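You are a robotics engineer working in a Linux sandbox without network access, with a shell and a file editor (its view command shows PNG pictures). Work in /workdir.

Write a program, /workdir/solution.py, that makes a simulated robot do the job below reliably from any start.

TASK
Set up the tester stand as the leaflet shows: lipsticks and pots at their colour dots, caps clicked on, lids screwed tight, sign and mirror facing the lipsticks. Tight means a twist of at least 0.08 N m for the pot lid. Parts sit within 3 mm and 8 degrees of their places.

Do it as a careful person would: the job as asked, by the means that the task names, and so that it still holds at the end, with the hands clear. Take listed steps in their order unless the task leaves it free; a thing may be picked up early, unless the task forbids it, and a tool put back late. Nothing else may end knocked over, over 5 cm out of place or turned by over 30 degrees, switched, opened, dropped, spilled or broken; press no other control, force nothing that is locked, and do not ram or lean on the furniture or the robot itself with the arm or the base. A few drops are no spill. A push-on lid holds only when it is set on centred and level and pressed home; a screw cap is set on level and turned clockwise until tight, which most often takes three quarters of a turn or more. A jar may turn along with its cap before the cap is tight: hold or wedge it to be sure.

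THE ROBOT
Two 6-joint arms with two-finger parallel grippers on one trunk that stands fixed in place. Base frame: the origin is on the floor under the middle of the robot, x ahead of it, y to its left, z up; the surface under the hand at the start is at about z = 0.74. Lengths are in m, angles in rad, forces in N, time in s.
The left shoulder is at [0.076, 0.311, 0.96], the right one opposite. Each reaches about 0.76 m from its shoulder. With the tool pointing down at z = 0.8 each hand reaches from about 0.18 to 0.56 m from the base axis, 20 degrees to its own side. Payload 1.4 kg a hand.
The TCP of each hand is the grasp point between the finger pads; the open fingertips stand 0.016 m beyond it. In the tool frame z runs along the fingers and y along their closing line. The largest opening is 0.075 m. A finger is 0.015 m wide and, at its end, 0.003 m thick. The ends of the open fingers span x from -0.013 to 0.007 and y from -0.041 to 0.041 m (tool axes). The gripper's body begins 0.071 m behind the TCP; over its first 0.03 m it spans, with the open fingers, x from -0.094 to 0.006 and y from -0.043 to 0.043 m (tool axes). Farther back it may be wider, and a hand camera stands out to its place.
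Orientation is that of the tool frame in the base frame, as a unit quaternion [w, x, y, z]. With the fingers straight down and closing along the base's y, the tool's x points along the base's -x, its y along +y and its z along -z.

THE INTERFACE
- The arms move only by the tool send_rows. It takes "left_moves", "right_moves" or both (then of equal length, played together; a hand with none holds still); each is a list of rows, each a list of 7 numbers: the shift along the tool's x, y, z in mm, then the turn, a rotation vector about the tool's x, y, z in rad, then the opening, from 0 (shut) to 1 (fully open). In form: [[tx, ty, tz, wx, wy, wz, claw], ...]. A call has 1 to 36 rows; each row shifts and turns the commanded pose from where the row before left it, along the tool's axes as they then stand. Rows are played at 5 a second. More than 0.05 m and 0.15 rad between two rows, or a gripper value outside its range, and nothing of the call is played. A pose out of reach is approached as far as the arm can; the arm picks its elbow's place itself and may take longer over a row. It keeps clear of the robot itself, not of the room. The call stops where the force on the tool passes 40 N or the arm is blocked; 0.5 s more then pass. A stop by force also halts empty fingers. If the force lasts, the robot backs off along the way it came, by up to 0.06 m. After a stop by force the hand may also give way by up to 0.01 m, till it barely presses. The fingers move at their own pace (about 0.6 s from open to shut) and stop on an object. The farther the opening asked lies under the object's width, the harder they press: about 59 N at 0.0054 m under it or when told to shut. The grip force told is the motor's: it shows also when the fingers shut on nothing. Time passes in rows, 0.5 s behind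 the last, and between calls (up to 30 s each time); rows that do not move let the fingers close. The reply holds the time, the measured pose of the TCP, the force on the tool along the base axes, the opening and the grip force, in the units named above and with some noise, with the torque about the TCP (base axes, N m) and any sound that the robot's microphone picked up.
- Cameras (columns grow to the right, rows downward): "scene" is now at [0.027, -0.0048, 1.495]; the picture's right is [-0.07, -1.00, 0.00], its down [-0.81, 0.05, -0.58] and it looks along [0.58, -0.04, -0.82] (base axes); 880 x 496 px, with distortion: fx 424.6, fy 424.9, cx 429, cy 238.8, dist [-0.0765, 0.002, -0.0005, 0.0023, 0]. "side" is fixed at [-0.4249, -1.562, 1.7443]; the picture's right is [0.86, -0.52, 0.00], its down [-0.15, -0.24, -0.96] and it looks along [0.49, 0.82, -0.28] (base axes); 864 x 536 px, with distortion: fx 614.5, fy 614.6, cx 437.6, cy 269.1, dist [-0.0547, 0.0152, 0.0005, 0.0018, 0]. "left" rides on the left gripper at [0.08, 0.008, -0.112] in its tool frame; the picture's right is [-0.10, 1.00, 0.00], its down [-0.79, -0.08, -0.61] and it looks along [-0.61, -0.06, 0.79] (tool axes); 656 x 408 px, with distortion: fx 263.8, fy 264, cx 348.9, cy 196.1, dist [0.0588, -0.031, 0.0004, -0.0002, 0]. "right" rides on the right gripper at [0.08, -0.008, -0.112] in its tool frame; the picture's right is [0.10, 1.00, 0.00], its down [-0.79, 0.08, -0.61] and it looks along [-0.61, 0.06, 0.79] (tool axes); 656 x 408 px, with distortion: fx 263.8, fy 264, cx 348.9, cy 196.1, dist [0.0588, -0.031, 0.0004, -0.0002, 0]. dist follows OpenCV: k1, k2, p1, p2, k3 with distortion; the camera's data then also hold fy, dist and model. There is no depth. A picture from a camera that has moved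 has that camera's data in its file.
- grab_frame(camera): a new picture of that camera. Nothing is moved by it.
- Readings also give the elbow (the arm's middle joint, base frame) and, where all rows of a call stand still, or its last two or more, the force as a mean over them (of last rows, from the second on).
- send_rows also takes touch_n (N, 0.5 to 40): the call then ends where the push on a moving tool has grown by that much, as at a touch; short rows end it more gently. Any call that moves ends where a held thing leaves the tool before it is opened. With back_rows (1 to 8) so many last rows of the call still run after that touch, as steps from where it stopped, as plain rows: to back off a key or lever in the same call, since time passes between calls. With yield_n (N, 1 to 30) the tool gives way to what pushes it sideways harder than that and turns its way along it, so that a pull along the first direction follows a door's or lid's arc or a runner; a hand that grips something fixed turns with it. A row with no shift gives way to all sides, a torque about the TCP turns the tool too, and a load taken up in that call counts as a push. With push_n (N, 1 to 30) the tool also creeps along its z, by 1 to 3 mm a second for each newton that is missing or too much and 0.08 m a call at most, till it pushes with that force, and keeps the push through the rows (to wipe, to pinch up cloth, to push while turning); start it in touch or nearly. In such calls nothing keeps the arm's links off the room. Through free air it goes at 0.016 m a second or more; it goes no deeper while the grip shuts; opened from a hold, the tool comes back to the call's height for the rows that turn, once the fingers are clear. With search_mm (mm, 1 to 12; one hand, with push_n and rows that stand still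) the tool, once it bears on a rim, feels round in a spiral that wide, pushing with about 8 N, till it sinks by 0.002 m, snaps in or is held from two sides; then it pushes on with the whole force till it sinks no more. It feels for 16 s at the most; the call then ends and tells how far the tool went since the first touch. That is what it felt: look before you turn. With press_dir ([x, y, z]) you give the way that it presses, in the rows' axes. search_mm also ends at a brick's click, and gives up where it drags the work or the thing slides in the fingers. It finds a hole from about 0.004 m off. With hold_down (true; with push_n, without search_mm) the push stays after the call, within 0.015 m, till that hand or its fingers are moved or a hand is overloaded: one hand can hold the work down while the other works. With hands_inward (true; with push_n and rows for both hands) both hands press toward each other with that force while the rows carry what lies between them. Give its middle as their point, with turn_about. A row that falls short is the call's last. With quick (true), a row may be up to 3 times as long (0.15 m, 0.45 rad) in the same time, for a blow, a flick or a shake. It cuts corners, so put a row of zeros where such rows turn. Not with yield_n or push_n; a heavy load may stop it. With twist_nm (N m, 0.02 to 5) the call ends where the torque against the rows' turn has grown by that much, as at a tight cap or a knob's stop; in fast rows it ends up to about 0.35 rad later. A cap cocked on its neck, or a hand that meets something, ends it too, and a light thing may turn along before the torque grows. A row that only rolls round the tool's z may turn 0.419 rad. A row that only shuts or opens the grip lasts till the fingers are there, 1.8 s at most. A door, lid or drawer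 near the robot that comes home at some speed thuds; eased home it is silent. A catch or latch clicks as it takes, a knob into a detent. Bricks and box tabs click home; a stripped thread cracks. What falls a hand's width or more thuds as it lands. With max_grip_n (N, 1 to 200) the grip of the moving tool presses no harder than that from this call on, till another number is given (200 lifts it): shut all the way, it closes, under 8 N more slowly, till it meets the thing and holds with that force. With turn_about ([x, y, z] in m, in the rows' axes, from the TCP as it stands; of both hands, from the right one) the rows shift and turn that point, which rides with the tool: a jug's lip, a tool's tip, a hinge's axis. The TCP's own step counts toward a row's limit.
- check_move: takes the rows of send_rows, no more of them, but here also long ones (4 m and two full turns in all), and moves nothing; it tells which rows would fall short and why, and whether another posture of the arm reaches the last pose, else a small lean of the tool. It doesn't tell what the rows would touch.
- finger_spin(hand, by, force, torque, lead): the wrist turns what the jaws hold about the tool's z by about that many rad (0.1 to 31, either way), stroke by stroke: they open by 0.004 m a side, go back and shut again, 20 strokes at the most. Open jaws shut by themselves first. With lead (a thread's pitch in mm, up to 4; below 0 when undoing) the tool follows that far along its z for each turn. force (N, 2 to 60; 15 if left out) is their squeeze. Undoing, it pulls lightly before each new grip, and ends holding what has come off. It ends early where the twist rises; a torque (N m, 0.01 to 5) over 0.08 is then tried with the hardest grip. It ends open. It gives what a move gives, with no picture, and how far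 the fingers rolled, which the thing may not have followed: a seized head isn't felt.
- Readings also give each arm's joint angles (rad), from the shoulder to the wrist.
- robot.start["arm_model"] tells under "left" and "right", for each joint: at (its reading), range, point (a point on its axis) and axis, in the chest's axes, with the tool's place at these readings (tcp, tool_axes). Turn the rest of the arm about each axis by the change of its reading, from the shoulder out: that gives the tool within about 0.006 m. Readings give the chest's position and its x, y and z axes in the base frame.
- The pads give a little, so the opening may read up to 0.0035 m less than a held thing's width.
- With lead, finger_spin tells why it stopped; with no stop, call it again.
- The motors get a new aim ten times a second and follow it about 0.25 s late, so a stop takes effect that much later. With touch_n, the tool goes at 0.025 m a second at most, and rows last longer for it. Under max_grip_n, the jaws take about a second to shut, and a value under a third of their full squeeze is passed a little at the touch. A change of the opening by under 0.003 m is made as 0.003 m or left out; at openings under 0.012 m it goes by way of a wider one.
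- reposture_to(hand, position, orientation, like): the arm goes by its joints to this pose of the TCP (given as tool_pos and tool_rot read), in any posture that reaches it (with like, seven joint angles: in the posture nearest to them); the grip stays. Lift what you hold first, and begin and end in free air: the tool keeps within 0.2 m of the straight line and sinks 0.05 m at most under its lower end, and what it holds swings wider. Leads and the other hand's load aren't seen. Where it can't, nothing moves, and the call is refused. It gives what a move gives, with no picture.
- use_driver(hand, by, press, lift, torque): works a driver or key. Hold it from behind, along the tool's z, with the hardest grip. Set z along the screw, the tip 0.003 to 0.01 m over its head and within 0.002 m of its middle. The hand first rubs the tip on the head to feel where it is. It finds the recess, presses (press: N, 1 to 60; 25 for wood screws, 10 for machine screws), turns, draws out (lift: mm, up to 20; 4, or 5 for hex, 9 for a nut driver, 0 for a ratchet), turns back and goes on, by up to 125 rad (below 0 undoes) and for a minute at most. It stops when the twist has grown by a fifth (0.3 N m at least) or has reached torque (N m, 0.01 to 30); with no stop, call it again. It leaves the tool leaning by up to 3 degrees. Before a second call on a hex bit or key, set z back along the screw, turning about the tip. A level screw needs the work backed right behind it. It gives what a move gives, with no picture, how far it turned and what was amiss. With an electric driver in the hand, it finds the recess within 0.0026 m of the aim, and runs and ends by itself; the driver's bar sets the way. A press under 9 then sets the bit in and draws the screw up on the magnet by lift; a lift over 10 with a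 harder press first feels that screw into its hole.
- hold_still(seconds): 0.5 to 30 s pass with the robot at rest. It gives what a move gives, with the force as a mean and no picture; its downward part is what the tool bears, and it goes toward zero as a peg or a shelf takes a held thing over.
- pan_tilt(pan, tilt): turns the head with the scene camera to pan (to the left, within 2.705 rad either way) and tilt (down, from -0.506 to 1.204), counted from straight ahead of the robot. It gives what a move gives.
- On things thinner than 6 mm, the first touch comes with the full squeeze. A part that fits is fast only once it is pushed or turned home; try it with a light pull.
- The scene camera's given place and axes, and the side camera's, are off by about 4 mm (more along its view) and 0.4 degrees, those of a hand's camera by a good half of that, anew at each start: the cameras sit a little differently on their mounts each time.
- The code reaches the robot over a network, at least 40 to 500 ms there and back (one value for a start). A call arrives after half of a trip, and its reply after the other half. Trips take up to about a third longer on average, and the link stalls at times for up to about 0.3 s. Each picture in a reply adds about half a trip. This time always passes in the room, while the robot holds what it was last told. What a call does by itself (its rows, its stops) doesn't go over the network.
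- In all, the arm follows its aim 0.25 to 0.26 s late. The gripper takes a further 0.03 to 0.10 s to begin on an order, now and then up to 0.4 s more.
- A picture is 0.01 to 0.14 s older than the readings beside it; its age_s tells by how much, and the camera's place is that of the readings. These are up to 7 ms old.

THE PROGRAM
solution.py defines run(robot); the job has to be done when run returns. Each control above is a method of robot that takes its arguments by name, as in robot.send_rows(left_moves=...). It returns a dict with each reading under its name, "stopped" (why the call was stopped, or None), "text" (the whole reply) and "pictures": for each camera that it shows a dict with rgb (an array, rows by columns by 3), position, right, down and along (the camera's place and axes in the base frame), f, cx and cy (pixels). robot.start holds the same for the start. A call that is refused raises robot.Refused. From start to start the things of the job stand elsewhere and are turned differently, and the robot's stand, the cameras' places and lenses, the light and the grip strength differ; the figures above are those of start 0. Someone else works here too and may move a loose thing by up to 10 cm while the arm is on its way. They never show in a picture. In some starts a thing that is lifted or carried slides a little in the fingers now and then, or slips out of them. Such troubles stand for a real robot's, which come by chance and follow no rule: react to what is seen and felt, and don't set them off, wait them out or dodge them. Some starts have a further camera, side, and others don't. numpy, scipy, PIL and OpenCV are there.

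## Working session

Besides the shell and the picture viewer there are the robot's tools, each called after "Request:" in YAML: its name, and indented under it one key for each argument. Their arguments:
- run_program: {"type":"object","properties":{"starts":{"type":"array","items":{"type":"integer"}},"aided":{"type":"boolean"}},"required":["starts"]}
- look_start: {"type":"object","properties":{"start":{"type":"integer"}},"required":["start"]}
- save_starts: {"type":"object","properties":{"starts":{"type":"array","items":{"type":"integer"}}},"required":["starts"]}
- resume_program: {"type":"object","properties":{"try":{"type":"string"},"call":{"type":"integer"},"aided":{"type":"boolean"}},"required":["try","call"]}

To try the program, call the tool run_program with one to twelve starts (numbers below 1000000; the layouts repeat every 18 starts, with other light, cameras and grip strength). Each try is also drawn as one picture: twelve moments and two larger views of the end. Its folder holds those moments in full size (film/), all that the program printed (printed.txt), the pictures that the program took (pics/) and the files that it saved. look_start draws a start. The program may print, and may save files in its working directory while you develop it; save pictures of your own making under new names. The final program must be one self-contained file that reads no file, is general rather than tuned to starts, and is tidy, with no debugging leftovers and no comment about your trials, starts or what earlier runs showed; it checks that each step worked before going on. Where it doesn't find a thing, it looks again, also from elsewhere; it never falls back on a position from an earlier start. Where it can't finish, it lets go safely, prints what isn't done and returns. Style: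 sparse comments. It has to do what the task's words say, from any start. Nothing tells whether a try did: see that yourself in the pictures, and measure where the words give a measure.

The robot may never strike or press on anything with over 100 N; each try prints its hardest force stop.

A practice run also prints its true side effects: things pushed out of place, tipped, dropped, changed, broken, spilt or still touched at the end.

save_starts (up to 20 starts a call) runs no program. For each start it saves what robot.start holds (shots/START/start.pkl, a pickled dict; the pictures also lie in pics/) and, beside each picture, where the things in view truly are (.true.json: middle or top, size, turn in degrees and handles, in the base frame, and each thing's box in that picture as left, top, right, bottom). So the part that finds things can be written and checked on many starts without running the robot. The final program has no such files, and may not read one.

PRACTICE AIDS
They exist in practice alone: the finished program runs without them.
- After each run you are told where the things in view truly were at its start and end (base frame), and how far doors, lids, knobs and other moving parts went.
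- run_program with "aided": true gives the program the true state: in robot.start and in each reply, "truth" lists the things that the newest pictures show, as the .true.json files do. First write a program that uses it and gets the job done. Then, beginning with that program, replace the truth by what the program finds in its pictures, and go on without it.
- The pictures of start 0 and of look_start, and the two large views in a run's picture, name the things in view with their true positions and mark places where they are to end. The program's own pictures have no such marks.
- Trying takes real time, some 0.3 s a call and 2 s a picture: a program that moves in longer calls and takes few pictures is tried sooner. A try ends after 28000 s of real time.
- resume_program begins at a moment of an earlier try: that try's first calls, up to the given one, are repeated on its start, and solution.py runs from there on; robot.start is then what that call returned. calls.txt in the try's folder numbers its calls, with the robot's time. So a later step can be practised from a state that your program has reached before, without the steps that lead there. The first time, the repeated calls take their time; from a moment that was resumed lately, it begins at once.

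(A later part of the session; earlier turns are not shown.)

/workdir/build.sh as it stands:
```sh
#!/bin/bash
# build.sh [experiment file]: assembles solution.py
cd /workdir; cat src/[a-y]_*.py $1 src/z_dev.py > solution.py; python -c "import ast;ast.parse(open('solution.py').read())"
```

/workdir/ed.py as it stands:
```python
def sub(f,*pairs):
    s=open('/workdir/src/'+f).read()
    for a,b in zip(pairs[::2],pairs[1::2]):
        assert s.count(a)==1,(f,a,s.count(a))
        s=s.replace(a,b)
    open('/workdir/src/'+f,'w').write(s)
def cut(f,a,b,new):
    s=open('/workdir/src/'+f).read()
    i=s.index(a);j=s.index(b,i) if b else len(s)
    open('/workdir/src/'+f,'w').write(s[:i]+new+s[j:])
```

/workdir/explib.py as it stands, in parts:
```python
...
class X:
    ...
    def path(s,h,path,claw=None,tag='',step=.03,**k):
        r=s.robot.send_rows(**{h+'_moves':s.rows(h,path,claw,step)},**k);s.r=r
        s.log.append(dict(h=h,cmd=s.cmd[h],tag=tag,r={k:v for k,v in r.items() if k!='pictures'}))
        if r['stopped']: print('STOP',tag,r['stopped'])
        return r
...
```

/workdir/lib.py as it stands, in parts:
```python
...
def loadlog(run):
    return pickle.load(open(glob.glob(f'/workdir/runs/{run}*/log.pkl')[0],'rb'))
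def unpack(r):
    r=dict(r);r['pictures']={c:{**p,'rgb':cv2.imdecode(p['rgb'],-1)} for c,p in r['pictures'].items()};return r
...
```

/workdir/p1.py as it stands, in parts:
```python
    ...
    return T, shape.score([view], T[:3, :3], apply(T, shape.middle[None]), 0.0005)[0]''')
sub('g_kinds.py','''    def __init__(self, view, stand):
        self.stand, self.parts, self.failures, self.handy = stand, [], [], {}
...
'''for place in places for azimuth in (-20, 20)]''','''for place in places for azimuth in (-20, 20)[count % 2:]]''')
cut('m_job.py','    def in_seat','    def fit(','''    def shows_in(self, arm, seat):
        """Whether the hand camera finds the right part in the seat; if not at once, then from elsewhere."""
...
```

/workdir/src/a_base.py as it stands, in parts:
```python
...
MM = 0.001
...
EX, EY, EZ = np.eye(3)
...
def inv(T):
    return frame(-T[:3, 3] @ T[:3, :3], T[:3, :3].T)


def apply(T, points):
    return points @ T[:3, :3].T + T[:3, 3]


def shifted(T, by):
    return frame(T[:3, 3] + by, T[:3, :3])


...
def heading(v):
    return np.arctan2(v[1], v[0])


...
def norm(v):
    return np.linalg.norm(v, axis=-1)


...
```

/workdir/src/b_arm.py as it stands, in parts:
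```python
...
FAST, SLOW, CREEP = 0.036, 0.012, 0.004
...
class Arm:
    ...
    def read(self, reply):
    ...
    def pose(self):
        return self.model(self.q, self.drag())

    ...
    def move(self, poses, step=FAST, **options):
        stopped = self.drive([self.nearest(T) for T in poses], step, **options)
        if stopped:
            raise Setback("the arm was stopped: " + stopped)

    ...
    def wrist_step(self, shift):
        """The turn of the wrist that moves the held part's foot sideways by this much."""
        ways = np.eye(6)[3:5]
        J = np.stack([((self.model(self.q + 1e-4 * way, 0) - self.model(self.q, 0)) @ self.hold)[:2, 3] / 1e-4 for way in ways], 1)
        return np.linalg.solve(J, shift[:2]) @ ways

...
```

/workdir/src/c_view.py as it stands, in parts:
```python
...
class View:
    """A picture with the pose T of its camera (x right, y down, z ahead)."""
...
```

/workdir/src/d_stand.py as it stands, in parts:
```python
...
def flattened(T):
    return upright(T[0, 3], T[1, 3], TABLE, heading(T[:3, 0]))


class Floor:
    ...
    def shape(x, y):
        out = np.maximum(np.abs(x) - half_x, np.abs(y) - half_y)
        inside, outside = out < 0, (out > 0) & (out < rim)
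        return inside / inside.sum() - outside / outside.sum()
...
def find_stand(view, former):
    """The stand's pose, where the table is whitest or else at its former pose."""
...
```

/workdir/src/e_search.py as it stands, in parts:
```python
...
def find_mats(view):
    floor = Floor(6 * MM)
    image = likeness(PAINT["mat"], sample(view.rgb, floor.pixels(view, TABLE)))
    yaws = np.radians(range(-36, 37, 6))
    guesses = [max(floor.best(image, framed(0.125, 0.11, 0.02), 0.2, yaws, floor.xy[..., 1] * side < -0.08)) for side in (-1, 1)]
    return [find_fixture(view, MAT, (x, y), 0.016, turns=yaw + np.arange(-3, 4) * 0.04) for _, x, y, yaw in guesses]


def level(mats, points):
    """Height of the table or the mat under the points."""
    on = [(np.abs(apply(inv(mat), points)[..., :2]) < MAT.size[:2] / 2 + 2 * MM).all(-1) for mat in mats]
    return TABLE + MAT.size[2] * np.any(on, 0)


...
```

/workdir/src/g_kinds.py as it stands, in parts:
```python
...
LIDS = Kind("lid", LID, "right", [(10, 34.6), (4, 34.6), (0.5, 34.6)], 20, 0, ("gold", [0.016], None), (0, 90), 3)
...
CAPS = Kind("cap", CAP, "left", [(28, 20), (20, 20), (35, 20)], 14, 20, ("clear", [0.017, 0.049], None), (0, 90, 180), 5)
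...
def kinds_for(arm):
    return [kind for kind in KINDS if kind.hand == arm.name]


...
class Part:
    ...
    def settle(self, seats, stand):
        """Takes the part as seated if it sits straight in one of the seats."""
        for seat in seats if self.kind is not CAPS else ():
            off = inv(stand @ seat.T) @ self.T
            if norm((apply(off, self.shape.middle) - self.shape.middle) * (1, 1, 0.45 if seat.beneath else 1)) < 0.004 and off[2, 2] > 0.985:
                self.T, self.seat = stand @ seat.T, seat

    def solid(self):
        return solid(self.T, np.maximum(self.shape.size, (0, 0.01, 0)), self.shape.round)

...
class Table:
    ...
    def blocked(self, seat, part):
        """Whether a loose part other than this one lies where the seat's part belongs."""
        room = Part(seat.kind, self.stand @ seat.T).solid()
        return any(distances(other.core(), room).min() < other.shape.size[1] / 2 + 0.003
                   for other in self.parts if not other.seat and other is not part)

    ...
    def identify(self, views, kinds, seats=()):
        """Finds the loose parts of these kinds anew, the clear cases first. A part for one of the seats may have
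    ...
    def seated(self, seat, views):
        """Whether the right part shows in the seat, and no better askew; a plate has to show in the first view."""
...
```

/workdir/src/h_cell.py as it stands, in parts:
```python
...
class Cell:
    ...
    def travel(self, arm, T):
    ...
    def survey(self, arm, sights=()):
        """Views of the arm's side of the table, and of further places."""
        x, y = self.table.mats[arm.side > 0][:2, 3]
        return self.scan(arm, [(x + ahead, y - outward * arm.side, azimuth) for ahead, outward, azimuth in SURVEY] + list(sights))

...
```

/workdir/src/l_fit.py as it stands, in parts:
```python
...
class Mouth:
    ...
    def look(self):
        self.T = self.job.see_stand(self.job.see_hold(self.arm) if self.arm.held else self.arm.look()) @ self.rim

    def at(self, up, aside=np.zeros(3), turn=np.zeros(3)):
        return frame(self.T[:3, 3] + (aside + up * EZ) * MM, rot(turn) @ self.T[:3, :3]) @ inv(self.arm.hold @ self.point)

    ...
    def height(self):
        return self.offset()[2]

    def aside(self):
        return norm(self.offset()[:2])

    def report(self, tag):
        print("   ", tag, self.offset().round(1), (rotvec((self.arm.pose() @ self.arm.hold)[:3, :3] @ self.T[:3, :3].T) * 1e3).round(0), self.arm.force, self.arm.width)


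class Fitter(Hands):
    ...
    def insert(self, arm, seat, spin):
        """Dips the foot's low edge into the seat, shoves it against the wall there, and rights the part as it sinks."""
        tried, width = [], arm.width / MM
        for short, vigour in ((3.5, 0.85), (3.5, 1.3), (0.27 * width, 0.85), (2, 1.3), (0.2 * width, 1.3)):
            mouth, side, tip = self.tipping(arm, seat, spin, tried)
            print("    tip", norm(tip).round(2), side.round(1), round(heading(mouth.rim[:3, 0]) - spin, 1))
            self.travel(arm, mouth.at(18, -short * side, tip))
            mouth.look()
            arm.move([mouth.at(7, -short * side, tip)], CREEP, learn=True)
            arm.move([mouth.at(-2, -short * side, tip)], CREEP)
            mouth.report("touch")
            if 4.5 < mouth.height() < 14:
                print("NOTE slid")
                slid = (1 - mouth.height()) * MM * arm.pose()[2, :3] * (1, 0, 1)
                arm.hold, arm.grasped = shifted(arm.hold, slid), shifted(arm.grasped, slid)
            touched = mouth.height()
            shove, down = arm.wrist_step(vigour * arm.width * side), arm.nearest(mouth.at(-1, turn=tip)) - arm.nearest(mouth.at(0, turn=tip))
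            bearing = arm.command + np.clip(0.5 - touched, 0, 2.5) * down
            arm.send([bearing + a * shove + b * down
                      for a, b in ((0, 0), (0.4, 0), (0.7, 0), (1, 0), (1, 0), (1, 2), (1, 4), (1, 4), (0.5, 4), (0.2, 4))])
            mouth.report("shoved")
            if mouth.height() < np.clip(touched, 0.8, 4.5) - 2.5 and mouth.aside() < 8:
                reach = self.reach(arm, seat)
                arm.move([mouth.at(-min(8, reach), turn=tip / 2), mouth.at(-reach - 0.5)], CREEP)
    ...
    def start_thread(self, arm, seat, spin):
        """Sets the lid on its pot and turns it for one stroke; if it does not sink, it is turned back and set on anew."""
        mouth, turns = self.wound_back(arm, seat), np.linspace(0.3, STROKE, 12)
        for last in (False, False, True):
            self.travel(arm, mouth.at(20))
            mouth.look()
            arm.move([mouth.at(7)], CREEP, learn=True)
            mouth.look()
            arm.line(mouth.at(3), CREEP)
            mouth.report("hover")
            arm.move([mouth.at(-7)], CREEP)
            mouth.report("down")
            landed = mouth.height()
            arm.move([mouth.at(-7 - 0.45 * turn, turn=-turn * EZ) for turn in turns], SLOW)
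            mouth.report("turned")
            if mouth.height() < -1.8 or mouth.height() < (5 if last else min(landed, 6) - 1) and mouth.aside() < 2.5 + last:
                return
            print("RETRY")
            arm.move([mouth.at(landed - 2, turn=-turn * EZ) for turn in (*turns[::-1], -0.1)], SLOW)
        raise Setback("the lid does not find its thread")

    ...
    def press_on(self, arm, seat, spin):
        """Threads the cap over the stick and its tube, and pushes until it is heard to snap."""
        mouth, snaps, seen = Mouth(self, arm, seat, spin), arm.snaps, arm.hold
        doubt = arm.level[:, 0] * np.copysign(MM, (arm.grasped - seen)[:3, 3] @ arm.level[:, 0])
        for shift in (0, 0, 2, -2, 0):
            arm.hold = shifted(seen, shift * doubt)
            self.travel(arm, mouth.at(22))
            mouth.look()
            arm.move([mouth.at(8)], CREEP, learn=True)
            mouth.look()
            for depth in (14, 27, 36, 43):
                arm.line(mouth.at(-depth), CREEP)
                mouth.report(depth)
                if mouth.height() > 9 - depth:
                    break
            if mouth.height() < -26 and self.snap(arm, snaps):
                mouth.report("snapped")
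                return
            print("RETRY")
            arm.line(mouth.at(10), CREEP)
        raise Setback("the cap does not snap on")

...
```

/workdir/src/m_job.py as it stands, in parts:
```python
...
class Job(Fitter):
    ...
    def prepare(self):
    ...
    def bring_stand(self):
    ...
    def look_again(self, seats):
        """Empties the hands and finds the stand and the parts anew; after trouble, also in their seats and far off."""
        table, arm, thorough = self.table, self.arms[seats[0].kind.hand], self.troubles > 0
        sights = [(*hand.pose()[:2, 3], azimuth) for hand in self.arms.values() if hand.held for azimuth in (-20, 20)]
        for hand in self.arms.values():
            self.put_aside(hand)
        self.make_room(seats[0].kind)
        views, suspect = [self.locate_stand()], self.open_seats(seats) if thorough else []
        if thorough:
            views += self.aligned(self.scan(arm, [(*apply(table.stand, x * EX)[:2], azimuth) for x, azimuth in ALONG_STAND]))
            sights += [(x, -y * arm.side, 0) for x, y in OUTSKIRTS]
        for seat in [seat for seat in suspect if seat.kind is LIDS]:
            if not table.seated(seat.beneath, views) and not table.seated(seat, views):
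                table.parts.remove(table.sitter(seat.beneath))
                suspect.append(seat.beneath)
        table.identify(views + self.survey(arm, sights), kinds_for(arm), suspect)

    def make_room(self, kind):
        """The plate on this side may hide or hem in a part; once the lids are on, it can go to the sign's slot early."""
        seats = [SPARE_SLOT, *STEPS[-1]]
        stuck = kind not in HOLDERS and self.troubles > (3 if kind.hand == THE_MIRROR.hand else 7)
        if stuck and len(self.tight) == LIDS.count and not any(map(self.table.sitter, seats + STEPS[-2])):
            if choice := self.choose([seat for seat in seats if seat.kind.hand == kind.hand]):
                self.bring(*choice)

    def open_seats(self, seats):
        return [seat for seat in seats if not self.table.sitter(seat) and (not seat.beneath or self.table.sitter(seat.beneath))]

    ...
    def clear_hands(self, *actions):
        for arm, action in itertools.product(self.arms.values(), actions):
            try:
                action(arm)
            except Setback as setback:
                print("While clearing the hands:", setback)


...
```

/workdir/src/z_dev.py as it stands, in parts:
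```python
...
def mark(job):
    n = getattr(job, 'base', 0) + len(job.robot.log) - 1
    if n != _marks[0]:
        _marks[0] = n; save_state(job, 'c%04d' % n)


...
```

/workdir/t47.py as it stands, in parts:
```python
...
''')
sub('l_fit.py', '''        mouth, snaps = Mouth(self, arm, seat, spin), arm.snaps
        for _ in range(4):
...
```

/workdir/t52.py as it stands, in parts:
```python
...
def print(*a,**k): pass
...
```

```bash
cd /workdir; for f in runs/04[45]_start*/dbg.txt; do awk -v f=${f:5:11} '/^=====/{k=$2} (k=="mirror"||k=="sign") && /^    (touch|home)/{s=$0; sub(/\].*/,"]",s); printf "%s %s;", substr(k,1,1), s} END{print " " f}' $f; done | sed 's/    //g;s/  */ /g' | cut -c1-420
```

```text
m touch [ 2.2 6.2 -6. ];m home [ 1.2 -0.6 -19.6];s touch [ 2.2 -4.1 -6.6];s home [ 0.5 0.3 -20.7]; 044_start36
m touch [ 1.4 5. -7.7];m home [ 0.3 -0.2 -22.1];s touch [ 2.2 -5.8 -3.6];s home [ 0.9 -1.8 -0.7];s touch [ 2.1 -2.5 -4.1];s home [ 1. -0.9 -17.1]; 044_start37
m touch [ 3. 2.5 -7.2];m home [ 2.1.5 -22.2];s touch [ 2. -5.3 -5.7];s home [ 1.1 -1.4 -19.8]; 044_start38
m touch [ 1.7 3.5 -6.1];m home [ 0.6 1.4 -20. ];s touch [ 1.8 -3.3 -6.9];s home [ 0.8 0.3 -22.5]; 044_start39
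m touch [ 1.4 3.9 -8.1];m home [ -0.2 0.5 -22.5];s touch [ 1.5 -3.4 -6.6];s home [ -0.3 0.7 -20.6]; 044_start40
m touch [ 1.1 3.3 -7.4];m home [ -0.1.6 -23.1];s touch [ 1.2 -3.8 -5. ];s home [ 1.3 -3.8 -4.8];s touch [ 1. -2.6 -4.4];s home [ 0.9 1.9 -5. ];s touch [ 3.3 -5.2 2. ];s home [ 1.4 -0.6 -17.9]; 044_start41
m touch [ 1.9 4.2 -4.9];m home [ 1. -0.6 -18.2];s touch [-0.5 -3.5 -1.5];s touch [ 1.4 -4.2 -7.5];s home [ -0.4 -1.4 -22.2]; 044_start42
m touch [ 2. 5.2 -6.9];m home [ 0.6 0.5 -23.1];s touch [ 1.8 -3.2 -6.9];s home [ 0.1 -0.4 -21.4]; 044_start43
m touch [ 1.3 2.7 -6.9];m home [ -0.7 -4.1 -19.6];m touch [ 1.9 3.3 -6.9];m home [ 0.2 0.4 -20.8];s touch [ 0.8 -5.1 -5.7];s home [ 0.3 1.9 -19.3]; 044_start44
m touch [ 1.3 4.4 -6.1];m home [ -0.4 -1.6 -20.3];m touch [ 2.5 4. -7.4];m home [ 0.2 1. -21.9];s touch [ 1.4 -2.1 -5.9];s home [ 0.1 0.6 -19.6]; 045_start45
m touch [0.7 4.8 1.2];m touch [5.3 6.7 8.7];m touch [1.5 5.7 1.3];m touch [7.2 6.4 8.3];m touch [1.2 4.5 1.5];m touch [4.6 4.6 8. ];m touch [2.8 6. 8.2];m touch [5.2 4.6 8.2];m touch [4. 5.3 8. ];m touch [5.5 5.7 7.7];m touch [1.2 6.4 0.6];m touch [5.7 7.9 7.5];m touch [ 2.1 5.3 -7.6];m home [ -0.3 0.2 -22.4];s touch [ 4.4 -6. 4.3];s home [ 2.6 -0.9 -2.5];s touch [ 5. -5.3 4.6];s home [ 1.3 0.3 -15.8]; 045_start46
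m touch [ 1.4 4.3 -7.5];m home [ -0.1 1.6 -22.2];s touch [ 0.5 -2.5 -4.5];s touch [ 2.6 -3.3 -7.9];s home [ 1.3 0.2 -25.7]; 045_start47
m touch [ 2.5 2.2 -7.4];m home [ 0.9 0.3 -21.2];s touch [ 2.4 -4.5 -5.8];s home [ 0.8 0.2 -19.5]; 045_start48
m touch [ 2.1 6.3 -4.9];m home [ 1.5 0.3 -18. ];s touch [ 2.6 -6. -7.4];s home [ 0.6 -2.1 -21.9]; 045_start49
m touch [ 2. 5.4 -6.5];m home [ 0.6 -0.1 -20.7]; 045_start50
m touch [ 2.4 4.7 -6.2];m home [ 1.0.4 -20. ];s touch [ 2.5 -5.1 -6.1];s home [ 1. -0.8 -20.6]; 045_start51
m touch [ 1.2 3.1 -7.3];m home [ 0.1 -0.5 -22. ];s touch [ 1.8 -7.1 -6.1];s home [ 0.9 0.1 -19.9]; 045_start52
m touch [ 1.1 5.7 -6.7];m home [ 0.7 0.2 -20. ];s touch [ 2.4 -5.5 -5. ];s home [ 1.9 2.6 -11.3];s touch [ 5. -7.2 3.3];s home [ 0.5.4 -10.9];s touch [ 2.9 -10.5 5.7];s touch [ 5.9 -4.8 1.2];s home [ 1.4 -1. -20. ]; 045_start53
```

```bash
cd /workdir; cat > /tmp/p3.py <<'E'
import sys; sys.path.insert(0,'/workdir')
from ed import *
sub('l_fit.py','''            if 4.5 < mouth.height() < 14:
                print("NOTE slid")
                slid = (1 - mouth.height()) * MM * arm.pose()[2, :3] * (1, 0, 1)
                arm.hold, arm.grasped = shifted(arm.hold, slid), shifted(arm.grasped, slid)
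''','''            mouth.allow_for_slip()
''','''    def report(self, tag):''','''    def allow_for_slip(self):
        """A part that meets the rim too early has slid down in the fingers."""
        if 4.5 < self.height() < 14:
            print("NOTE slid")
            slid = (1 - self.height()) * MM * self.arm.pose()[2, :3] * (1, 0, 1)
            self.arm.hold, self.arm.grasped = shifted(self.arm.hold, slid), shifted(self.arm.grasped, slid)

    def report(self, tag):''',
'''            mouth.report("touch")
            shove = arm.wrist_step(0.012 * side)''','''            mouth.report("touch")
            mouth.allow_for_slip()
            shove = arm.wrist_step(0.012 * side)''',
'''        for last in (False, False, True):
            self.travel(arm, mouth.at(20))
            mouth.look()
            arm.move([mouth.at(7)], CREEP, learn=True)
            mouth.look()
''','''        for last, shift in ((False, 0), (False, 2), (True, -1.5)):
            self.travel(arm, mouth.at(20))
            mouth.look()
            arm.move([mouth.at(7)], CREEP, learn=True)
            mouth.look()
            arm.hold = shifted(arm.hold, shift * mouth.doubt())
''','''            if mouth.height() < -1.8 or mouth.height() < (5 if last else min(landed, 6) - 1) and mouth.aside() < 2.5 + last:
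                return
''','''            height, aside = mouth.height(), mouth.aside()
            if height < -3.2 or height < (5 if last else -1.2) and aside < 4 or height < min(landed, 6) - 1 and aside < 2.5:
                return
''','(*turns[::-1], -0.1)','(*turns[::-1], -0.18)',
'''        doubt = arm.level[:, 0] * np.copysign(MM, (arm.grasped - seen)[:3, 3] @ arm.level[:, 0])
''','''        doubt = mouth.doubt()
''','''    def allow_for_slip(self):''','''    def doubt(self):
        """A millimetre along the pads, where the hold is least sure, back toward where the part was grasped."""
        along = self.arm.level[:, 0]
        return along * np.copysign(MM, (self.arm.grasped - self.arm.hold)[:3, 3] @ along)

    def allow_for_slip(self):''')
cut('g_kinds.py','''        """Takes the part as seated if it sits straight''','''    def solid(self):''','''        """Takes the part as seated if it sits straight in one of the seats; a lid may still be high and askew."""
        for seat in seats if self.kind is not CAPS else ():
            off = inv(stand @ seat.T) @ self.T
            miss = apply(off, self.shape.middle) - self.shape.middle
            if (norm(miss - 4 * MM * EZ) < 0.008 and off[2, 2] > 0.94) if seat.beneath else (norm(miss) < 0.004 and off[2, 2] > 0.985):
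                self.T, self.seat = stand @ seat.T, seat

''')
cut('m_job.py','''        for seat in [seat for seat in suspect if seat.kind is LIDS]:''','''    def make_room''','''        views += self.survey(arm, sights)
        table.identify(views, kinds_for(arm), suspect)
        bare = [seat.beneath for seat in self.open_seats(suspect) if seat.kind is LIDS and not table.blocked(seat, None)]
        if gone := [seat for seat in bare if not table.seated(seat, views)]:
            table.parts = [part for part in table.parts if part.seat not in gone]
            table.identify(views, kinds_for(arm), self.open_seats(suspect) + gone)

''')
E
python /tmp/p3.py
cat > t55.py <<'E'
exec(open("lib.py").read())
for run in sys.argv[1:]:
  log=loadlog(run);out=[];head=None
  for i,(n,k,r) in enumerate(log):
    if n=='grab_frame' and k['camera']=='scene':
        view=View(unpack(r)['pictures']['scene'])
        if head is None:
            T=find_stand(view,[]);head=flattened(T)@inv(T)
        view.T=head@view.T
        m=find_mats(view)
        out.append(np.r_[m[0][:2,3]*1e3,np.degrees(heading(m[0][:3,0])),m[1][:2,3]*1e3,np.degrees(heading(m[1][:3,0]))])
  out=np.array(out);print(run,out[0].round(),len(out),np.abs(out-out[0]).max(0).round(),flush=True)
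E
time python t55.py $(ls runs | grep -E "^04[45]_start")
```

```text
044_start36 [ 561.  188.  -90.  564. -374.  -89.] 7 [5. 1. 1. 6. 1. 2.]
044_start37 [ 557.  190.  -89.  559. -369.  -89.] 7 [ 7. 10.  5.  5.  2.  1.]
044_start38 [ 576.  189.  -87.  568. -360.  -87.] 7 [6. 2. 1. 2. 3. 1.]
044_start39 [ 512.  235.  -91.  508. -324.  -91.] 5 [4. 1. 1. 3. 2. 1.]
044_start40 [ 567.  191.  -91.  566. -367.  -90.] 6 [8. 1. 1. 8. 2. 1.]
044_start41 [ 570.  191.  -91.  569. -368.  -90.] 7 [2. 2. 1. 1. 4. 1.]
044_start42 [ 560.  190.  -89.  560. -366.  -89.] 7 [3. 8. 2. 6. 2. 1.]
044_start43 [ 569.  239.  -91.  569. -321.  -90.] 5 [2. 2. 1. 0. 3. 1.]
044_start44 [ 558.  189.  -90.  558. -372.  -91.] 8 [ 2.  4.  1. 11.  3.  1.]
045_start45 [ 574.  195.  -91.  567. -367.  -89.] 10 [4. 3. 1. 6. 5. 1.]
045_start46 [ 560.  185.  -89.  546. -375.  -89.] 9 [16.  1.  2.  5.  3.  2.]
045_start47 [ 515.  287.  -89.  515. -275.  -90.] 5 [3. 2. 1. 4. 2. 1.]
045_start48 [ 556.  191.  -89.  558. -370.  -90.] 7 [2. 1. 1. 7. 1. 1.]
045_start49 [ 566.  190.  -89.  582. -368.  -89.] 6 [6. 5. 3. 6. 4. 2.]
045_start50 [ 556.  139.  -91.  558. -419.  -91.] 33 [42. 59. 33. 12.  4.  2.]
045_start51 [ 572.  284.  -91.  561. -280.  -91.] 6 [3. 3. 1. 2. 1. 1.]
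045_start52 [ 564.  176.  -90.  564. -376.  -90.] 6 [ 7. 15.  5.  3.  2.  1.]
045_start53 [ 565.  290.  -91.  563. -269.  -89.] 12 [3. 2. 1. 4. 2. 1.]
real	0m26.849s
user	0m24.452s
sys	0m2.011s
```

```bash
cd /workdir; cat > exp/e60.py <<'E'


def run(robot):
    job = Job(robot)
    job.prepare()
    job.bring_stand()
    mark(job)
    job.clear_hands(job.put_aside, job.park)
E
./build.sh exp/e60.py
```

```text
(no output)
```

Request:
run_program:
  starts: [37,42,50,52,44,45,48,39]

```text
start 37: the program ran to its end; ended at 213 s after 99 calls; force stops 0; side effects: none; picture: runs/046_start37/film.png
truly, at the start (base frame, m): tester stand middle [0.528, -0.136, 0.76], turned -165.0 degrees; tester lipstick middle [0.53, 0.165, 0.78], turned -90.0 degrees; tester lipstick middle [0.448, 0.29, 0.78], turned 177.0 degrees; tester lipstick middle [0.47, 0.115, 0.78], turned -90.0 degrees; tester lipstick middle [0.53, 0.24, 0.78], turned 38.0 degrees; tester lipstick middle [0.468, 0.159, 0.78], turned -109.0 degrees; cream pot middle [0.475, -0.44, 0.764], turned -90.0 degrees; cream pot middle [0.466, -0.282, 0.764], turned 0.0 degrees; cream pot middle [0.487, -0.373, 0.764], turned 90.0 degrees; swab cup middle [0.602, -0.315, 0.78], turned 125.0 degrees; tester sign middle [0.655, 0.19, 0.796], turned -90.0 degrees; tester mirror middle [0.655, -0.415, 0.796], turned -90.0 degrees; lipstick cap middle [0.607, 0.278, 0.756], turned 93.0 degrees; lipstick cap middle [0.593, 0.185, 0.756], turned -36.0 degrees; lipstick cap middle [0.576, 0.143, 0.756], turned -42.0 degrees; lipstick cap middle [0.633, 0.029, 0.75], turned 101.0 degrees
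truly, at the end (base frame, m): tester stand middle [0.344, -0.037, 0.76], turned -90.0 degrees; tester lipstick middle [0.53, 0.165, 0.78], turned -90.0 degrees; tester lipstick middle [0.448, 0.29, 0.78], turned 177.0 degrees; tester lipstick middle [0.47, 0.115, 0.78], turned -90.0 degrees; tester lipstick middle [0.53, 0.24, 0.78], turned 38.0 degrees; tester lipstick middle [0.468, 0.159, 0.78], turned -109.0 degrees; cream pot middle [0.475, -0.44, 0.764], turned -90.0 degrees; cream pot middle [0.466, -0.282, 0.764], turned 0.0 degrees; cream pot middle [0.487, -0.373, 0.764], turned 90.0 degrees; swab cup middle [0.602, -0.315, 0.78], turned 125.0 degrees; tester sign middle [0.655, 0.19, 0.796], turned -90.0 degrees; tester mirror middle [0.655, -0.415, 0.796], turned -90.0 degrees; lipstick cap middle [0.607, 0.278, 0.756], turned 93.0 degrees; lipstick cap middle [0.593, 0.185, 0.756], turned -36.0 degrees; lipstick cap middle [0.576, 0.143, 0.756], turned -42.0 degrees; lipstick cap middle [0.633, 0.029, 0.75], turned 101.0 degrees

start 42: the program ran to its end; ended at 204 s after 101 calls; force stops 0; side effects: none; picture: runs/046_start42/film.png
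truly, at the start (base frame, m): tester stand middle [0.526, -0.065, 0.76], turned 165.0 degrees; tester lipstick middle [0.53, 0.165, 0.78], turned -90.0 degrees; tester lipstick middle [0.3, 0.301, 0.774], turned -157.0 degrees; tester lipstick middle [0.489, 0.083, 0.78], turned -69.0 degrees; tester lipstick middle [0.537, 0.248, 0.78], turned -138.0 degrees; tester lipstick middle [0.449, 0.229, 0.78], turned 110.0 degrees; cream pot middle [0.475, -0.44, 0.764], turned -90.0 degrees; cream pot middle [0.485, -0.265, 0.764], turned 15.0 degrees; cream pot middle [0.479, -0.333, 0.764], turned 154.0 degrees; swab cup middle [0.629, -0.266, 0.78], turned 87.0 degrees; tester sign middle [0.655, 0.19, 0.796], turned -90.0 degrees; tester mirror middle [0.655, -0.415, 0.796], turned -90.0 degrees; lipstick cap middle [0.572, 0.294, 0.756], turned -79.0 degrees; lipstick cap middle [0.607, 0.224, 0.756], turned -103.0 degrees; lipstick cap middle [0.569, 0.154, 0.756], turned 124.0 degrees; lipstick cap middle [0.613, 0.103, 0.756], turned 96.0 degrees
truly, at the end (base frame, m): tester stand middle [0.339, -0.041, 0.76], turned -90.0 degrees; tester lipstick middle [0.53, 0.165, 0.78], turned -90.0 degrees; tester lipstick middle [0.3, 0.301, 0.774], turned -157.0 degrees; tester lipstick middle [0.489, 0.083, 0.78], turned -69.0 degrees; tester lipstick middle [0.537, 0.248, 0.78], turned -138.0 degrees; tester lipstick middle [0.449, 0.229, 0.78], turned 110.0 degrees; cream pot middle [0.475, -0.44, 0.764], turned -90.0 degrees; cream pot middle [0.485, -0.265, 0.764], turned 15.0 degrees; cream pot middle [0.479, -0.333, 0.764], turned 154.0 degrees; swab cup middle [0.629, -0.266, 0.78], turned 87.0 degrees; tester sign middle [0.655, 0.19, 0.796], turned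 -90.0 degrees; tester mirror middle [0.655, -0.415, 0.796], turned -90.0 degrees; lipstick cap middle [0.572, 0.294, 0.756], turned -79.0 degrees; lipstick cap middle [0.607, 0.224, 0.756], turned -103.0 degrees; lipstick cap middle [0.569, 0.154, 0.756], turned 124.0 degrees; lipstick cap middle [0.613, 0.103, 0.756], turned 96.0 degrees

start 50: the program ran to its end; ended at 204 s after 100 calls; force stops 0; side effects: none; picture: runs/046_start50/film.png
truly, at the start (base frame, m): tester stand middle [0.48, -0.145, 0.76], turned -178.0 degrees; tester lipstick middle [0.507, 0.1, 0.78], turned 91.0 degrees; tester lipstick middle [0.443, 0.261, 0.778], turned -179.0 degrees; tester lipstick middle [0.468, 0.063, 0.78], turned -90.0 degrees; tester lipstick middle [0.529, 0.163, 0.78], turned -90.0 degrees; tester lipstick middle [0.46, 0.16, 0.78], turned 68.0 degrees; cream pot middle [0.482, -0.485, 0.764], turned 37.0 degrees; cream pot middle [0.475, -0.35, 0.764], turned -90.0 degrees; cream pot middle [0.475, -0.42, 0.764], turned -90.0 degrees; swab cup middle [0.721, -0.38, 0.757], turned -90.0 degrees; tester sign middle [0.654, 0.137, 0.796], turned -90.0 degrees; tester mirror middle [0.655, -0.465, 0.796], turned -90.0 degrees; lipstick cap middle [0.613, 0.228, 0.756], turned -113.0 degrees; lipstick cap middle [0.6, 0.195, 0.756], turned 163.0 degrees; lipstick cap middle [0.606, 0.147, 0.756], turned 143.0 degrees; lipstick cap middle [0.611, -0.01, 0.75], turned 97.0 degrees
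truly, at the end (base frame, m): tester stand middle [0.348, -0.036, 0.76], turned -90.0 degrees; tester lipstick middle [0.507, 0.1, 0.78], turned 91.0 degrees; tester lipstick middle [0.443, 0.261, 0.778], turned -179.0 degrees; tester lipstick middle [0.468, 0.063, 0.78], turned -90.0 degrees; tester lipstick middle [0.529, 0.163, 0.78], turned -90.0 degrees; tester lipstick middle [0.46, 0.16, 0.78], turned 68.0 degrees; cream pot middle [0.482, -0.485, 0.764], turned 37.0 degrees; cream pot middle [0.475, -0.35, 0.764], turned -90.0 degrees; cream pot middle [0.475, -0.42, 0.764], turned -90.0 degrees; swab cup middle [0.721, -0.38, 0.757], turned -90.0 degrees; tester sign middle [0.654, 0.137, 0.796], turned -90.0 degrees; tester mirror middle [0.655, -0.465, 0.796], turned -90.0 degrees; lipstick cap middle [0.613, 0.228, 0.756], turned -113.0 degrees; lipstick cap middle [0.6, 0.195, 0.756], turned 163.0 degrees; lipstick cap middle [0.606, 0.147, 0.756], turned 143.0 degrees; lipstick cap middle [0.611, -0.01, 0.75], turned 97.0 degrees

start 52: the program ran to its end; ended at 241 s after 101 calls; force stops 0; side effects: none; picture: runs/046_start52/film.png
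truly, at the start (base frame, m): tester stand middle [0.471, -0.097, 0.76], turned 154.0 degrees; tester lipstick middle [0.529, 0.156, 0.78], turned -90.0 degrees; tester lipstick middle [0.287, 0.231, 0.774], turned -92.0 degrees; tester lipstick middle [0.463, 0.136, 0.78], turned 124.0 degrees; tester lipstick middle [0.552, 0.193, 0.78], turned -10.0 degrees; tester lipstick middle [0.469, 0.18, 0.78], turned -90.0 degrees; cream pot middle [0.475, -0.44, 0.764], turned -90.0 degrees; cream pot middle [0.475, -0.3, 0.764], turned -90.0 degrees; cream pot middle [0.462, -0.378, 0.764], turned -120.0 degrees; swab cup middle [0.721, -0.268, 0.774], turned -88.0 degrees; tester sign middle [0.654, 0.181, 0.796], turned -90.0 degrees; tester mirror middle [0.655, -0.415, 0.796], turned -90.0 degrees; lipstick cap middle [0.603, 0.279, 0.756], turned 5.0 degrees; lipstick cap middle [0.589, 0.211, 0.767], turned 0.0 degrees; lipstick cap middle [0.589, 0.156, 0.767], turned 0.0 degrees; lipstick cap middle [0.579, 0.109, 0.756], turned -164.0 degrees
truly, at the end (base frame, m): tester stand middle [0.334, -0.032, 0.76], turned -91.0 degrees; tester lipstick middle [0.529, 0.156, 0.78], turned -90.0 degrees; tester lipstick middle [0.287, 0.231, 0.774], turned -92.0 degrees; tester lipstick middle [0.463, 0.136, 0.78], turned 124.0 degrees; tester lipstick middle [0.552, 0.193, 0.78], turned -10.0 degrees; tester lipstick middle [0.469, 0.18, 0.78], turned -90.0 degrees; cream pot middle [0.475, -0.44, 0.764], turned -90.0 degrees; cream pot middle [0.475, -0.3, 0.764], turned -90.0 degrees; cream pot middle [0.462, -0.378, 0.764], turned -120.0 degrees; swab cup middle [0.721, -0.268, 0.774], turned -88.0 degrees; tester sign middle [0.654, 0.181, 0.796], turned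 -90.0 degrees; tester mirror middle [0.655, -0.415, 0.796], turned -90.0 degrees; lipstick cap middle [0.603, 0.279, 0.756], turned 5.0 degrees; lipstick cap middle [0.589, 0.211, 0.767], turned 0.0 degrees; lipstick cap middle [0.589, 0.156, 0.767], turned 0.0 degrees; lipstick cap middle [0.579, 0.109, 0.756], turned -164.0 degrees

start 44: the program ran to its end; ended at 215 s after 108 calls; force stops 0; side effects: none; picture: runs/046_start44/film.png
truly, at the start (base frame, m): tester stand middle [0.53, -0.101, 0.76], turned 89.0 degrees; tester lipstick middle [0.552, 0.155, 0.78], turned -80.0 degrees; tester lipstick middle [0.29, 0.227, 0.774], turned -30.0 degrees; tester lipstick middle [0.498, 0.049, 0.761], turned -124.0 degrees; tester lipstick middle [0.53, 0.215, 0.78], turned -90.0 degrees; tester lipstick middle [0.503, 0.166, 0.78], turned -61.0 degrees; cream pot middle [0.475, -0.44, 0.764], turned -90.0 degrees; cream pot middle [0.474, -0.291, 0.764], turned 33.0 degrees; cream pot middle [0.462, -0.356, 0.764], turned -106.0 degrees; swab cup middle [0.742, -0.342, 0.757], turned 92.0 degrees; tester sign middle [0.655, 0.19, 0.796], turned -90.0 degrees; tester mirror middle [0.655, -0.415, 0.796], turned -90.0 degrees; lipstick cap middle [0.59, 0.27, 0.767], turned 0.0 degrees; lipstick cap middle [0.599, 0.23, 0.756], turned -53.0 degrees; lipstick cap middle [0.59, 0.165, 0.767], turned 0.0 degrees; lipstick cap middle [0.608, 0.059, 0.75], turned -64.0 degrees
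truly, at the end (base frame, m): tester stand middle [0.338, -0.041, 0.76], turned -91.0 degrees; tester lipstick middle [0.552, 0.155, 0.78], turned -80.0 degrees; tester lipstick middle [0.29, 0.227, 0.774], turned -30.0 degrees; tester lipstick middle [0.447, 0.065, 0.749], turned 53.0 degrees; tester lipstick middle [0.53, 0.215, 0.78], turned -90.0 degrees; tester lipstick middle [0.503, 0.166, 0.78], turned -61.0 degrees; cream pot middle [0.475, -0.44, 0.764], turned -90.0 degrees; cream pot middle [0.474, -0.291, 0.764], turned 33.0 degrees; cream pot middle [0.462, -0.356, 0.764], turned -106.0 degrees; swab cup middle [0.742, -0.342, 0.757], turned 92.0 degrees; tester sign middle [0.655, 0.19, 0.796], turned -90.0 degrees; tester mirror middle [0.655, -0.415, 0.796], turned -90.0 degrees; lipstick cap middle [0.59, 0.27, 0.767], turned 0.0 degrees; lipstick cap middle [0.599, 0.23, 0.756], turned -53.0 degrees; lipstick cap middle [0.59, 0.165, 0.767], turned 0.0 degrees; lipstick cap middle [0.608, 0.059, 0.75], turned -64.0 degrees

start 45: the program ran to its end; ended at 197 s after 93 calls; force stops 0; side effects: none; picture: runs/046_start45/film.png
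truly, at the start (base frame, m): tester stand middle [0.54, -0.09, 0.76], turned -90.0 degrees; tester lipstick middle [0.537, 0.171, 0.78], turned -91.0 degrees; tester lipstick middle [0.335, 0.211, 0.774], turned 13.0 degrees; tester lipstick middle [0.476, 0.122, 0.78], turned -91.0 degrees; tester lipstick middle [0.538, 0.221, 0.78], turned -91.0 degrees; tester lipstick middle [0.392, 0.192, 0.774], turned -69.0 degrees; cream pot middle [0.475, -0.44, 0.764], turned -90.0 degrees; cream pot middle [0.492, -0.269, 0.764], turned 87.0 degrees; cream pot middle [0.473, -0.36, 0.764], turned -166.0 degrees; swab cup middle [0.702, -0.467, 0.774], turned 42.0 degrees; tester sign middle [0.663, 0.193, 0.796], turned -91.0 degrees; tester mirror middle [0.655, -0.415, 0.796], turned -90.0 degrees; lipstick cap middle [0.624, 0.284, 0.756], turned 94.0 degrees; lipstick cap middle [0.582, 0.219, 0.756], turned 96.0 degrees; lipstick cap middle [0.597, 0.169, 0.767], turned -1.0 degrees; lipstick cap middle [0.596, 0.114, 0.767], turned -1.0 degrees
truly, at the end (base frame, m): tester stand middle [0.331, -0.044, 0.76], turned -91.0 degrees; tester lipstick middle [0.537, 0.171, 0.78], turned -91.0 degrees; tester lipstick middle [0.335, 0.211, 0.774], turned 13.0 degrees; tester lipstick middle [0.476, 0.122, 0.78], turned -91.0 degrees; tester lipstick middle [0.538, 0.221, 0.78], turned -91.0 degrees; tester lipstick middle [0.392, 0.192, 0.774], turned -69.0 degrees; cream pot middle [0.475, -0.44, 0.764], turned -90.0 degrees; cream pot middle [0.492, -0.269, 0.764], turned 87.0 degrees; cream pot middle [0.473, -0.36, 0.764], turned -166.0 degrees; swab cup middle [0.702, -0.467, 0.774], turned 42.0 degrees; tester sign middle [0.663, 0.193, 0.796], turned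 -91.0 degrees; tester mirror middle [0.655, -0.415, 0.796], turned -90.0 degrees; lipstick cap middle [0.624, 0.284, 0.756], turned 94.0 degrees; lipstick cap middle [0.582, 0.219, 0.756], turned 96.0 degrees; lipstick cap middle [0.597, 0.169, 0.767], turned -1.0 degrees; lipstick cap middle [0.596, 0.114, 0.767], turned -1.0 degrees

start 48: the program ran to its end; ended at 201 s after 98 calls; force stops 0; side effects: none; picture: runs/046_start48/film.png
truly, at the start (base frame, m): tester stand middle [0.505, -0.132, 0.76], turned -169.0 degrees; tester lipstick middle [0.53, 0.165, 0.78], turned -90.0 degrees; tester lipstick middle [0.301, 0.229, 0.774], turned 64.0 degrees; tester lipstick middle [0.471, 0.082, 0.78], turned -121.0 degrees; tester lipstick middle [0.53, 0.215, 0.78], turned -90.0 degrees; tester lipstick middle [0.462, 0.166, 0.78], turned -163.0 degrees; cream pot middle [0.475, -0.44, 0.764], turned -90.0 degrees; cream pot middle [0.48, -0.289, 0.764], turned 144.0 degrees; cream pot middle [0.471, -0.387, 0.764], turned -84.0 degrees; swab cup middle [0.657, -0.306, 0.78], turned -140.0 degrees; tester sign middle [0.655, 0.19, 0.796], turned -90.0 degrees; tester mirror middle [0.655, -0.415, 0.796], turned -90.0 degrees; lipstick cap middle [0.577, 0.269, 0.756], turned -163.0 degrees; lipstick cap middle [0.59, 0.22, 0.767], turned 0.0 degrees; lipstick cap middle [0.59, 0.165, 0.767], turned 0.0 degrees; lipstick cap middle [0.612, 0.128, 0.756], turned -78.0 degrees
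truly, at the end (base frame, m): tester stand middle [0.347, -0.035, 0.76], turned -90.0 degrees; tester lipstick middle [0.53, 0.165, 0.78], turned -90.0 degrees; tester lipstick middle [0.301, 0.229, 0.774], turned 64.0 degrees; tester lipstick middle [0.471, 0.082, 0.78], turned -121.0 degrees; tester lipstick middle [0.53, 0.215, 0.78], turned -90.0 degrees; tester lipstick middle [0.462, 0.166, 0.78], turned -163.0 degrees; cream pot middle [0.475, -0.44, 0.764], turned -90.0 degrees; cream pot middle [0.48, -0.289, 0.764], turned 144.0 degrees; cream pot middle [0.471, -0.387, 0.764], turned -84.0 degrees; swab cup middle [0.657, -0.306, 0.78], turned -140.0 degrees; tester sign middle [0.655, 0.19, 0.796], turned -90.0 degrees; tester mirror middle [0.655, -0.415, 0.796], turned -90.0 degrees; lipstick cap middle [0.577, 0.269, 0.756], turned -163.0 degrees; lipstick cap middle [0.59, 0.22, 0.767], turned 0.0 degrees; lipstick cap middle [0.59, 0.165, 0.767], turned 0.0 degrees; lipstick cap middle [0.612, 0.128, 0.756], turned -78.0 degrees

start 39: the program ran to its end; ended at 190 s after 92 calls; force stops 0; side effects: none; picture: runs/046_start39/film.png
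truly, at the start (base frame, m): tester stand middle [0.49, -0.04, 0.76], turned -90.0 degrees; tester lipstick middle [0.48, 0.215, 0.78], turned -90.0 degrees; tester lipstick middle [0.428, 0.341, 0.78], turned 149.0 degrees; tester lipstick middle [0.443, 0.187, 0.78], turned 72.0 degrees; tester lipstick middle [0.48, 0.265, 0.78], turned -90.0 degrees; tester lipstick middle [0.389, 0.211, 0.78], turned 142.0 degrees; cream pot middle [0.425, -0.39, 0.764], turned -90.0 degrees; cream pot middle [0.425, -0.25, 0.764], turned -90.0 degrees; cream pot middle [0.425, -0.32, 0.764], turned -90.0 degrees; swab cup middle [0.671, -0.221, 0.757], turned 101.0 degrees; tester sign middle [0.605, 0.24, 0.796], turned -90.0 degrees; tester mirror middle [0.605, -0.365, 0.796], turned -90.0 degrees; lipstick cap middle [0.57, 0.331, 0.756], turned 59.0 degrees; lipstick cap middle [0.54, 0.27, 0.767], turned 0.0 degrees; lipstick cap middle [0.516, 0.23, 0.756], turned -56.0 degrees; lipstick cap middle [0.573, 0.179, 0.756], turned 151.0 degrees
truly, at the end (base frame, m): tester stand middle [0.339, -0.035, 0.76], turned -89.0 degrees; tester lipstick middle [0.48, 0.215, 0.78], turned -90.0 degrees; tester lipstick middle [0.428, 0.341, 0.78], turned 149.0 degrees; tester lipstick middle [0.443, 0.187, 0.78], turned 72.0 degrees; tester lipstick middle [0.48, 0.265, 0.78], turned -90.0 degrees; tester lipstick middle [0.389, 0.211, 0.78], turned 142.0 degrees; cream pot middle [0.425, -0.39, 0.764], turned -90.0 degrees; cream pot middle [0.425, -0.25, 0.764], turned -90.0 degrees; cream pot middle [0.425, -0.32, 0.764], turned -90.0 degrees; swab cup middle [0.671, -0.221, 0.757], turned 101.0 degrees; tester sign middle [0.605, 0.24, 0.796], turned -90.0 degrees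; tester mirror middle [0.605, -0.365, 0.796], turned -90.0 degrees; lipstick cap middle [0.57, 0.331, 0.756], turned 59.0 degrees; lipstick cap middle [0.54, 0.27, 0.767], turned 0.0 degrees; lipstick cap middle [0.516, 0.23, 0.756], turned -56.0 degrees; lipstick cap middle [0.573, 0.179, 0.756], turned 151.0 degrees
```

```bash
cd /workdir; grep -E "^(stand (off|grip)|drag)" runs/046_start50/dbg.txt runs/046_start44/dbg.txt -h | cut -c1-110; for s in 37 42 50 52 44 45 48 39; do grep "stand off" runs/046_start$s/dbg.txt | tail -1; done;  python t55.py $(ls runs | grep -E "^046_start")
```

```text
stand off [ 0.1022  0.14    0.      0.      0.     -1.5302]
stand grip right 0.45320296025273826 [-0.002  0.01   0.039] 0.0 0.0264
drag [-7.  6. -0.] [0. 0. 0.] 0.037 [ 7.5  1.2 -9.4] 0.0014
drag [-2.  2. -0.] [-4.  4.  0.] 0.04 [ 6.9  0.9 -9.5] 0.0016
drag [-0.  3. -0.] [-5.  5.  0.] 0.041 [ 7.1  0.1 -9.1] 0.0009
drag [ 4.  3. -0.] [-6.  7.  0.] 0.043 [  5.8   0.8 -10.5] 0.0018
drag [ 1.  1. -0.] [-3.  9.  0.] 0.032 [  6.    1.6 -11.2] 0.0015
drag [ 2.  2. -0.] [-2.  9.  0.] 0.037 [  4.5   0.8 -10.2] 0.0025
drag [ 7.  3. -0.] [-1. 11.  0.] 0.013 [ -3.5  -3.2 -10.9] 0.0095
drag [-2.  1. -0.] [ 3. 12.  0.] 0.03 [-4.6 -2.3 -9.1] 0.0027
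drag [-4. -0. -0.] [ 2. 13.  0.] 0.037 [-4.1 -3.5 -9. ] 0.0021
drag [-2. -4. -0.] [-1. 13.  0.] 0.014 [-3.6 -3.7 -9.9] 0.0115
drag [-0. -1. -0.] [-2. 10.  0.] 0.031 [-5.3 -4.1 -7.9] 0.0024
drag [-1. -5. -0.] [-2. 10.  0.] 0.016 [ -3.7  -2.5 -11.3] 0.0101
drag [ 2. -1. -0.] [-3.  7.  0.] 0.013 [-5.2 -3.4 -9.2] 0.001
drag [ 5.  3. -0.] [-2.  6.  0.] -0.007 [-4.7 -6.6 -6.7] 0.0006
drag [ 7.  6. -0.] [1. 8. 0.] -0.018 [-4.1 -7.6 -6.5] 0.0005
drag [-4. -6. -0.] [ 5. 12.  0.] 0.006 [ -3.8  -3.5 -10.8] 0.0066
drag [-2. -4. -0.] [3. 8. 0.] 0.007 [ 5.7  6.2 -8. ] 0.0042
stand off [-0.0052  0.0059  0.      0.      0.      0.0007]
stand off [0.0617 0.1927 0.     0.     0.     3.1247]
stand grip right 2.4765084344268473 [-0.034  0.01   0.039] 0.0 0.0462
drag [-8.  6. -0.] [0. 0. 0.] 0.058 [10.6  0.5 -7.5] 0.0031
drag [-2.  4. -0.] [-5.  4.  0.] 0.046 [ 9.  -0.2 -7.4] 0.0027
drag [-2.  2. -0.] [-6.  6.  0.] 0.074 [ 8.9  0.  -9.6] 0.0023
drag [ 3. -0. -0.] [-7.  7.  0.] 0.047 [ 7.4 -0.3 -8.9] 0.0026
drag [ 3.  1. -0.] [-6.  7.  0.] 0.036 [  6.8   0.4 -10. ] 0.0036
drag [ 2.  1. -0.] [-4.  7.  0.] 0.047 [  6.1   0.5 -10. ] 0.0032
drag [ 0.  3. -0.] [-3.  8.  0.] 0.059 [  5.1   0.6 -10.6] 0.004
drag [ 6.  1. -0.] [-3. 10.  0.] 0.037 [-3.6 -3.4 -7.3] 0.0029
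drag [-1.  1. -0.] [ 1. 11.  0.] 0.041 [-4.9 -1.4 -7.4] 0.0024
drag [-4. -0. -0.] [ 0. 11.  0.] 0.042 [-4.7 -1.6 -9.7] 0.0015
drag [-3. -3. -0.] [-2. 11.  0.] 0.037 [-4.4 -3.3 -7.6] 0.0013
drag [-2. -5. -0.] [-4.  9.  0.] 0.029 [-4.3 -3.5 -8.4] 0.001
drag [-1. -4. -0.] [-5.  7.  0.] 0.042 [-3.7 -2.5 -7.9] 0.0008
drag [-1. -2. -0.] [-6.  4.  0.] 0.011 [ -5.   -2.3 -11.2] 0.0092
drag [ 1. -2. -0.] [-6.  3.  0.] 0.033 [-5.6 -3.8 -7.9] 0.001
drag [-3. -3. -0.] [-6.  2.  0.] 0.014 [ -2.6  -1.8 -11.4] 0.0074
drag [-1. -3. -0.] [-7.  0.  0.] 0.017 [ -3.   -2.1 -11.1] 0.0077
drag [-2. -4. -0.] [-8. -1.  0.] 0.014 [  0.   -0.2 -10.7] 0.0074
drag [ 6.  1. -0.] [-9. -3.  0.] 0.051 [ 3.8  3.5 -7.3] 0.0022
drag [ 4.  7. -0.] [-6. -3.  0.] 0.067 [ 4.7  2.  -8.1] 0.0018
drag [ 3.  3. -0.] [-3.  2.  0.] 0.052 [  1.4   1.  -10.4] 0.0026
drag [ 3. 11. -0.] [-1.  3.  0.] 0.033 [-5.1 -6.9 -7.7] 0.0014
drag [ 2.  9. -0.] [ 1. 10.  0.] 0.035 [-4.7 -8.1 -5.3] 0.0014
drag [ 1. -0. -0.] [ 2. 15.  0.] 0.026 [-2.1 -4.8 -9.4] 0.0067
drag [ 0. -1. -0.] [ 2. 15.  0.] 0.026 [-2.2 -5.9 -8.7] 0.0065
stand off [ 0.0004 -0.0036  0.      0.      0.     -0.016 ]
stand off [-0.0035  0.0017  0.      0.      0.      0.009 ]
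stand off [-0.0026 -0.0001  0.      0.      0.      0.0107]
stand off [-0.0052  0.0059  0.      0.      0.      0.0007]
stand off [-0.0043 -0.0005  0.      0.      0.     -0.0175]
stand off [ 0.0004 -0.0036  0.      0.      0.     -0.016 ]
stand off [ 0.0045 -0.0031  0.      0.      0.     -0.0167]
stand off [-0.0047  0.003   0.      0.      0.     -0.0037]
stand off [-0.0017  0.0008  0.      0.      0.      0.0055]
046_start37 [ 558.  190.  -90.  559. -367.  -89.] 2 [1. 1. 1. 1. 2. 0.]
046_start39 [ 512.  236.  -91.  510. -325.  -91.] 2 [0. 0. 0. 2. 0. 1.]
046_start42 [ 560.  190.  -89.  561. -368.  -89.] 2 [1. 0. 0. 0. 4. 1.]
046_start44 [ 559.  189.  -90.  558. -372.  -91.] 2 [0. 1. 1. 0. 2. 1.]
046_start45 [ 572.  194.  -91.  567. -370.  -89.] 2 [1. 1. 1. 1. 3. 1.]
046_start48 [ 556.  191.  -89.  556. -371.  -90.] 2 [0. 1. 1. 1. 1. 0.]
046_start50 [ 557.  137.  -91.  559. -420.  -91.] 2 [0. 0. 0. 2. 0. 0.]
046_start52 [ 564.  176.  -91.  565. -376.  -91.] 2 [0. 0. 0. 3. 4. 1.]
```

```bash
cd /workdir; ./build.sh; mkdir -p old/v47; cp src/* old/v47/
```

```text
(no output)
```

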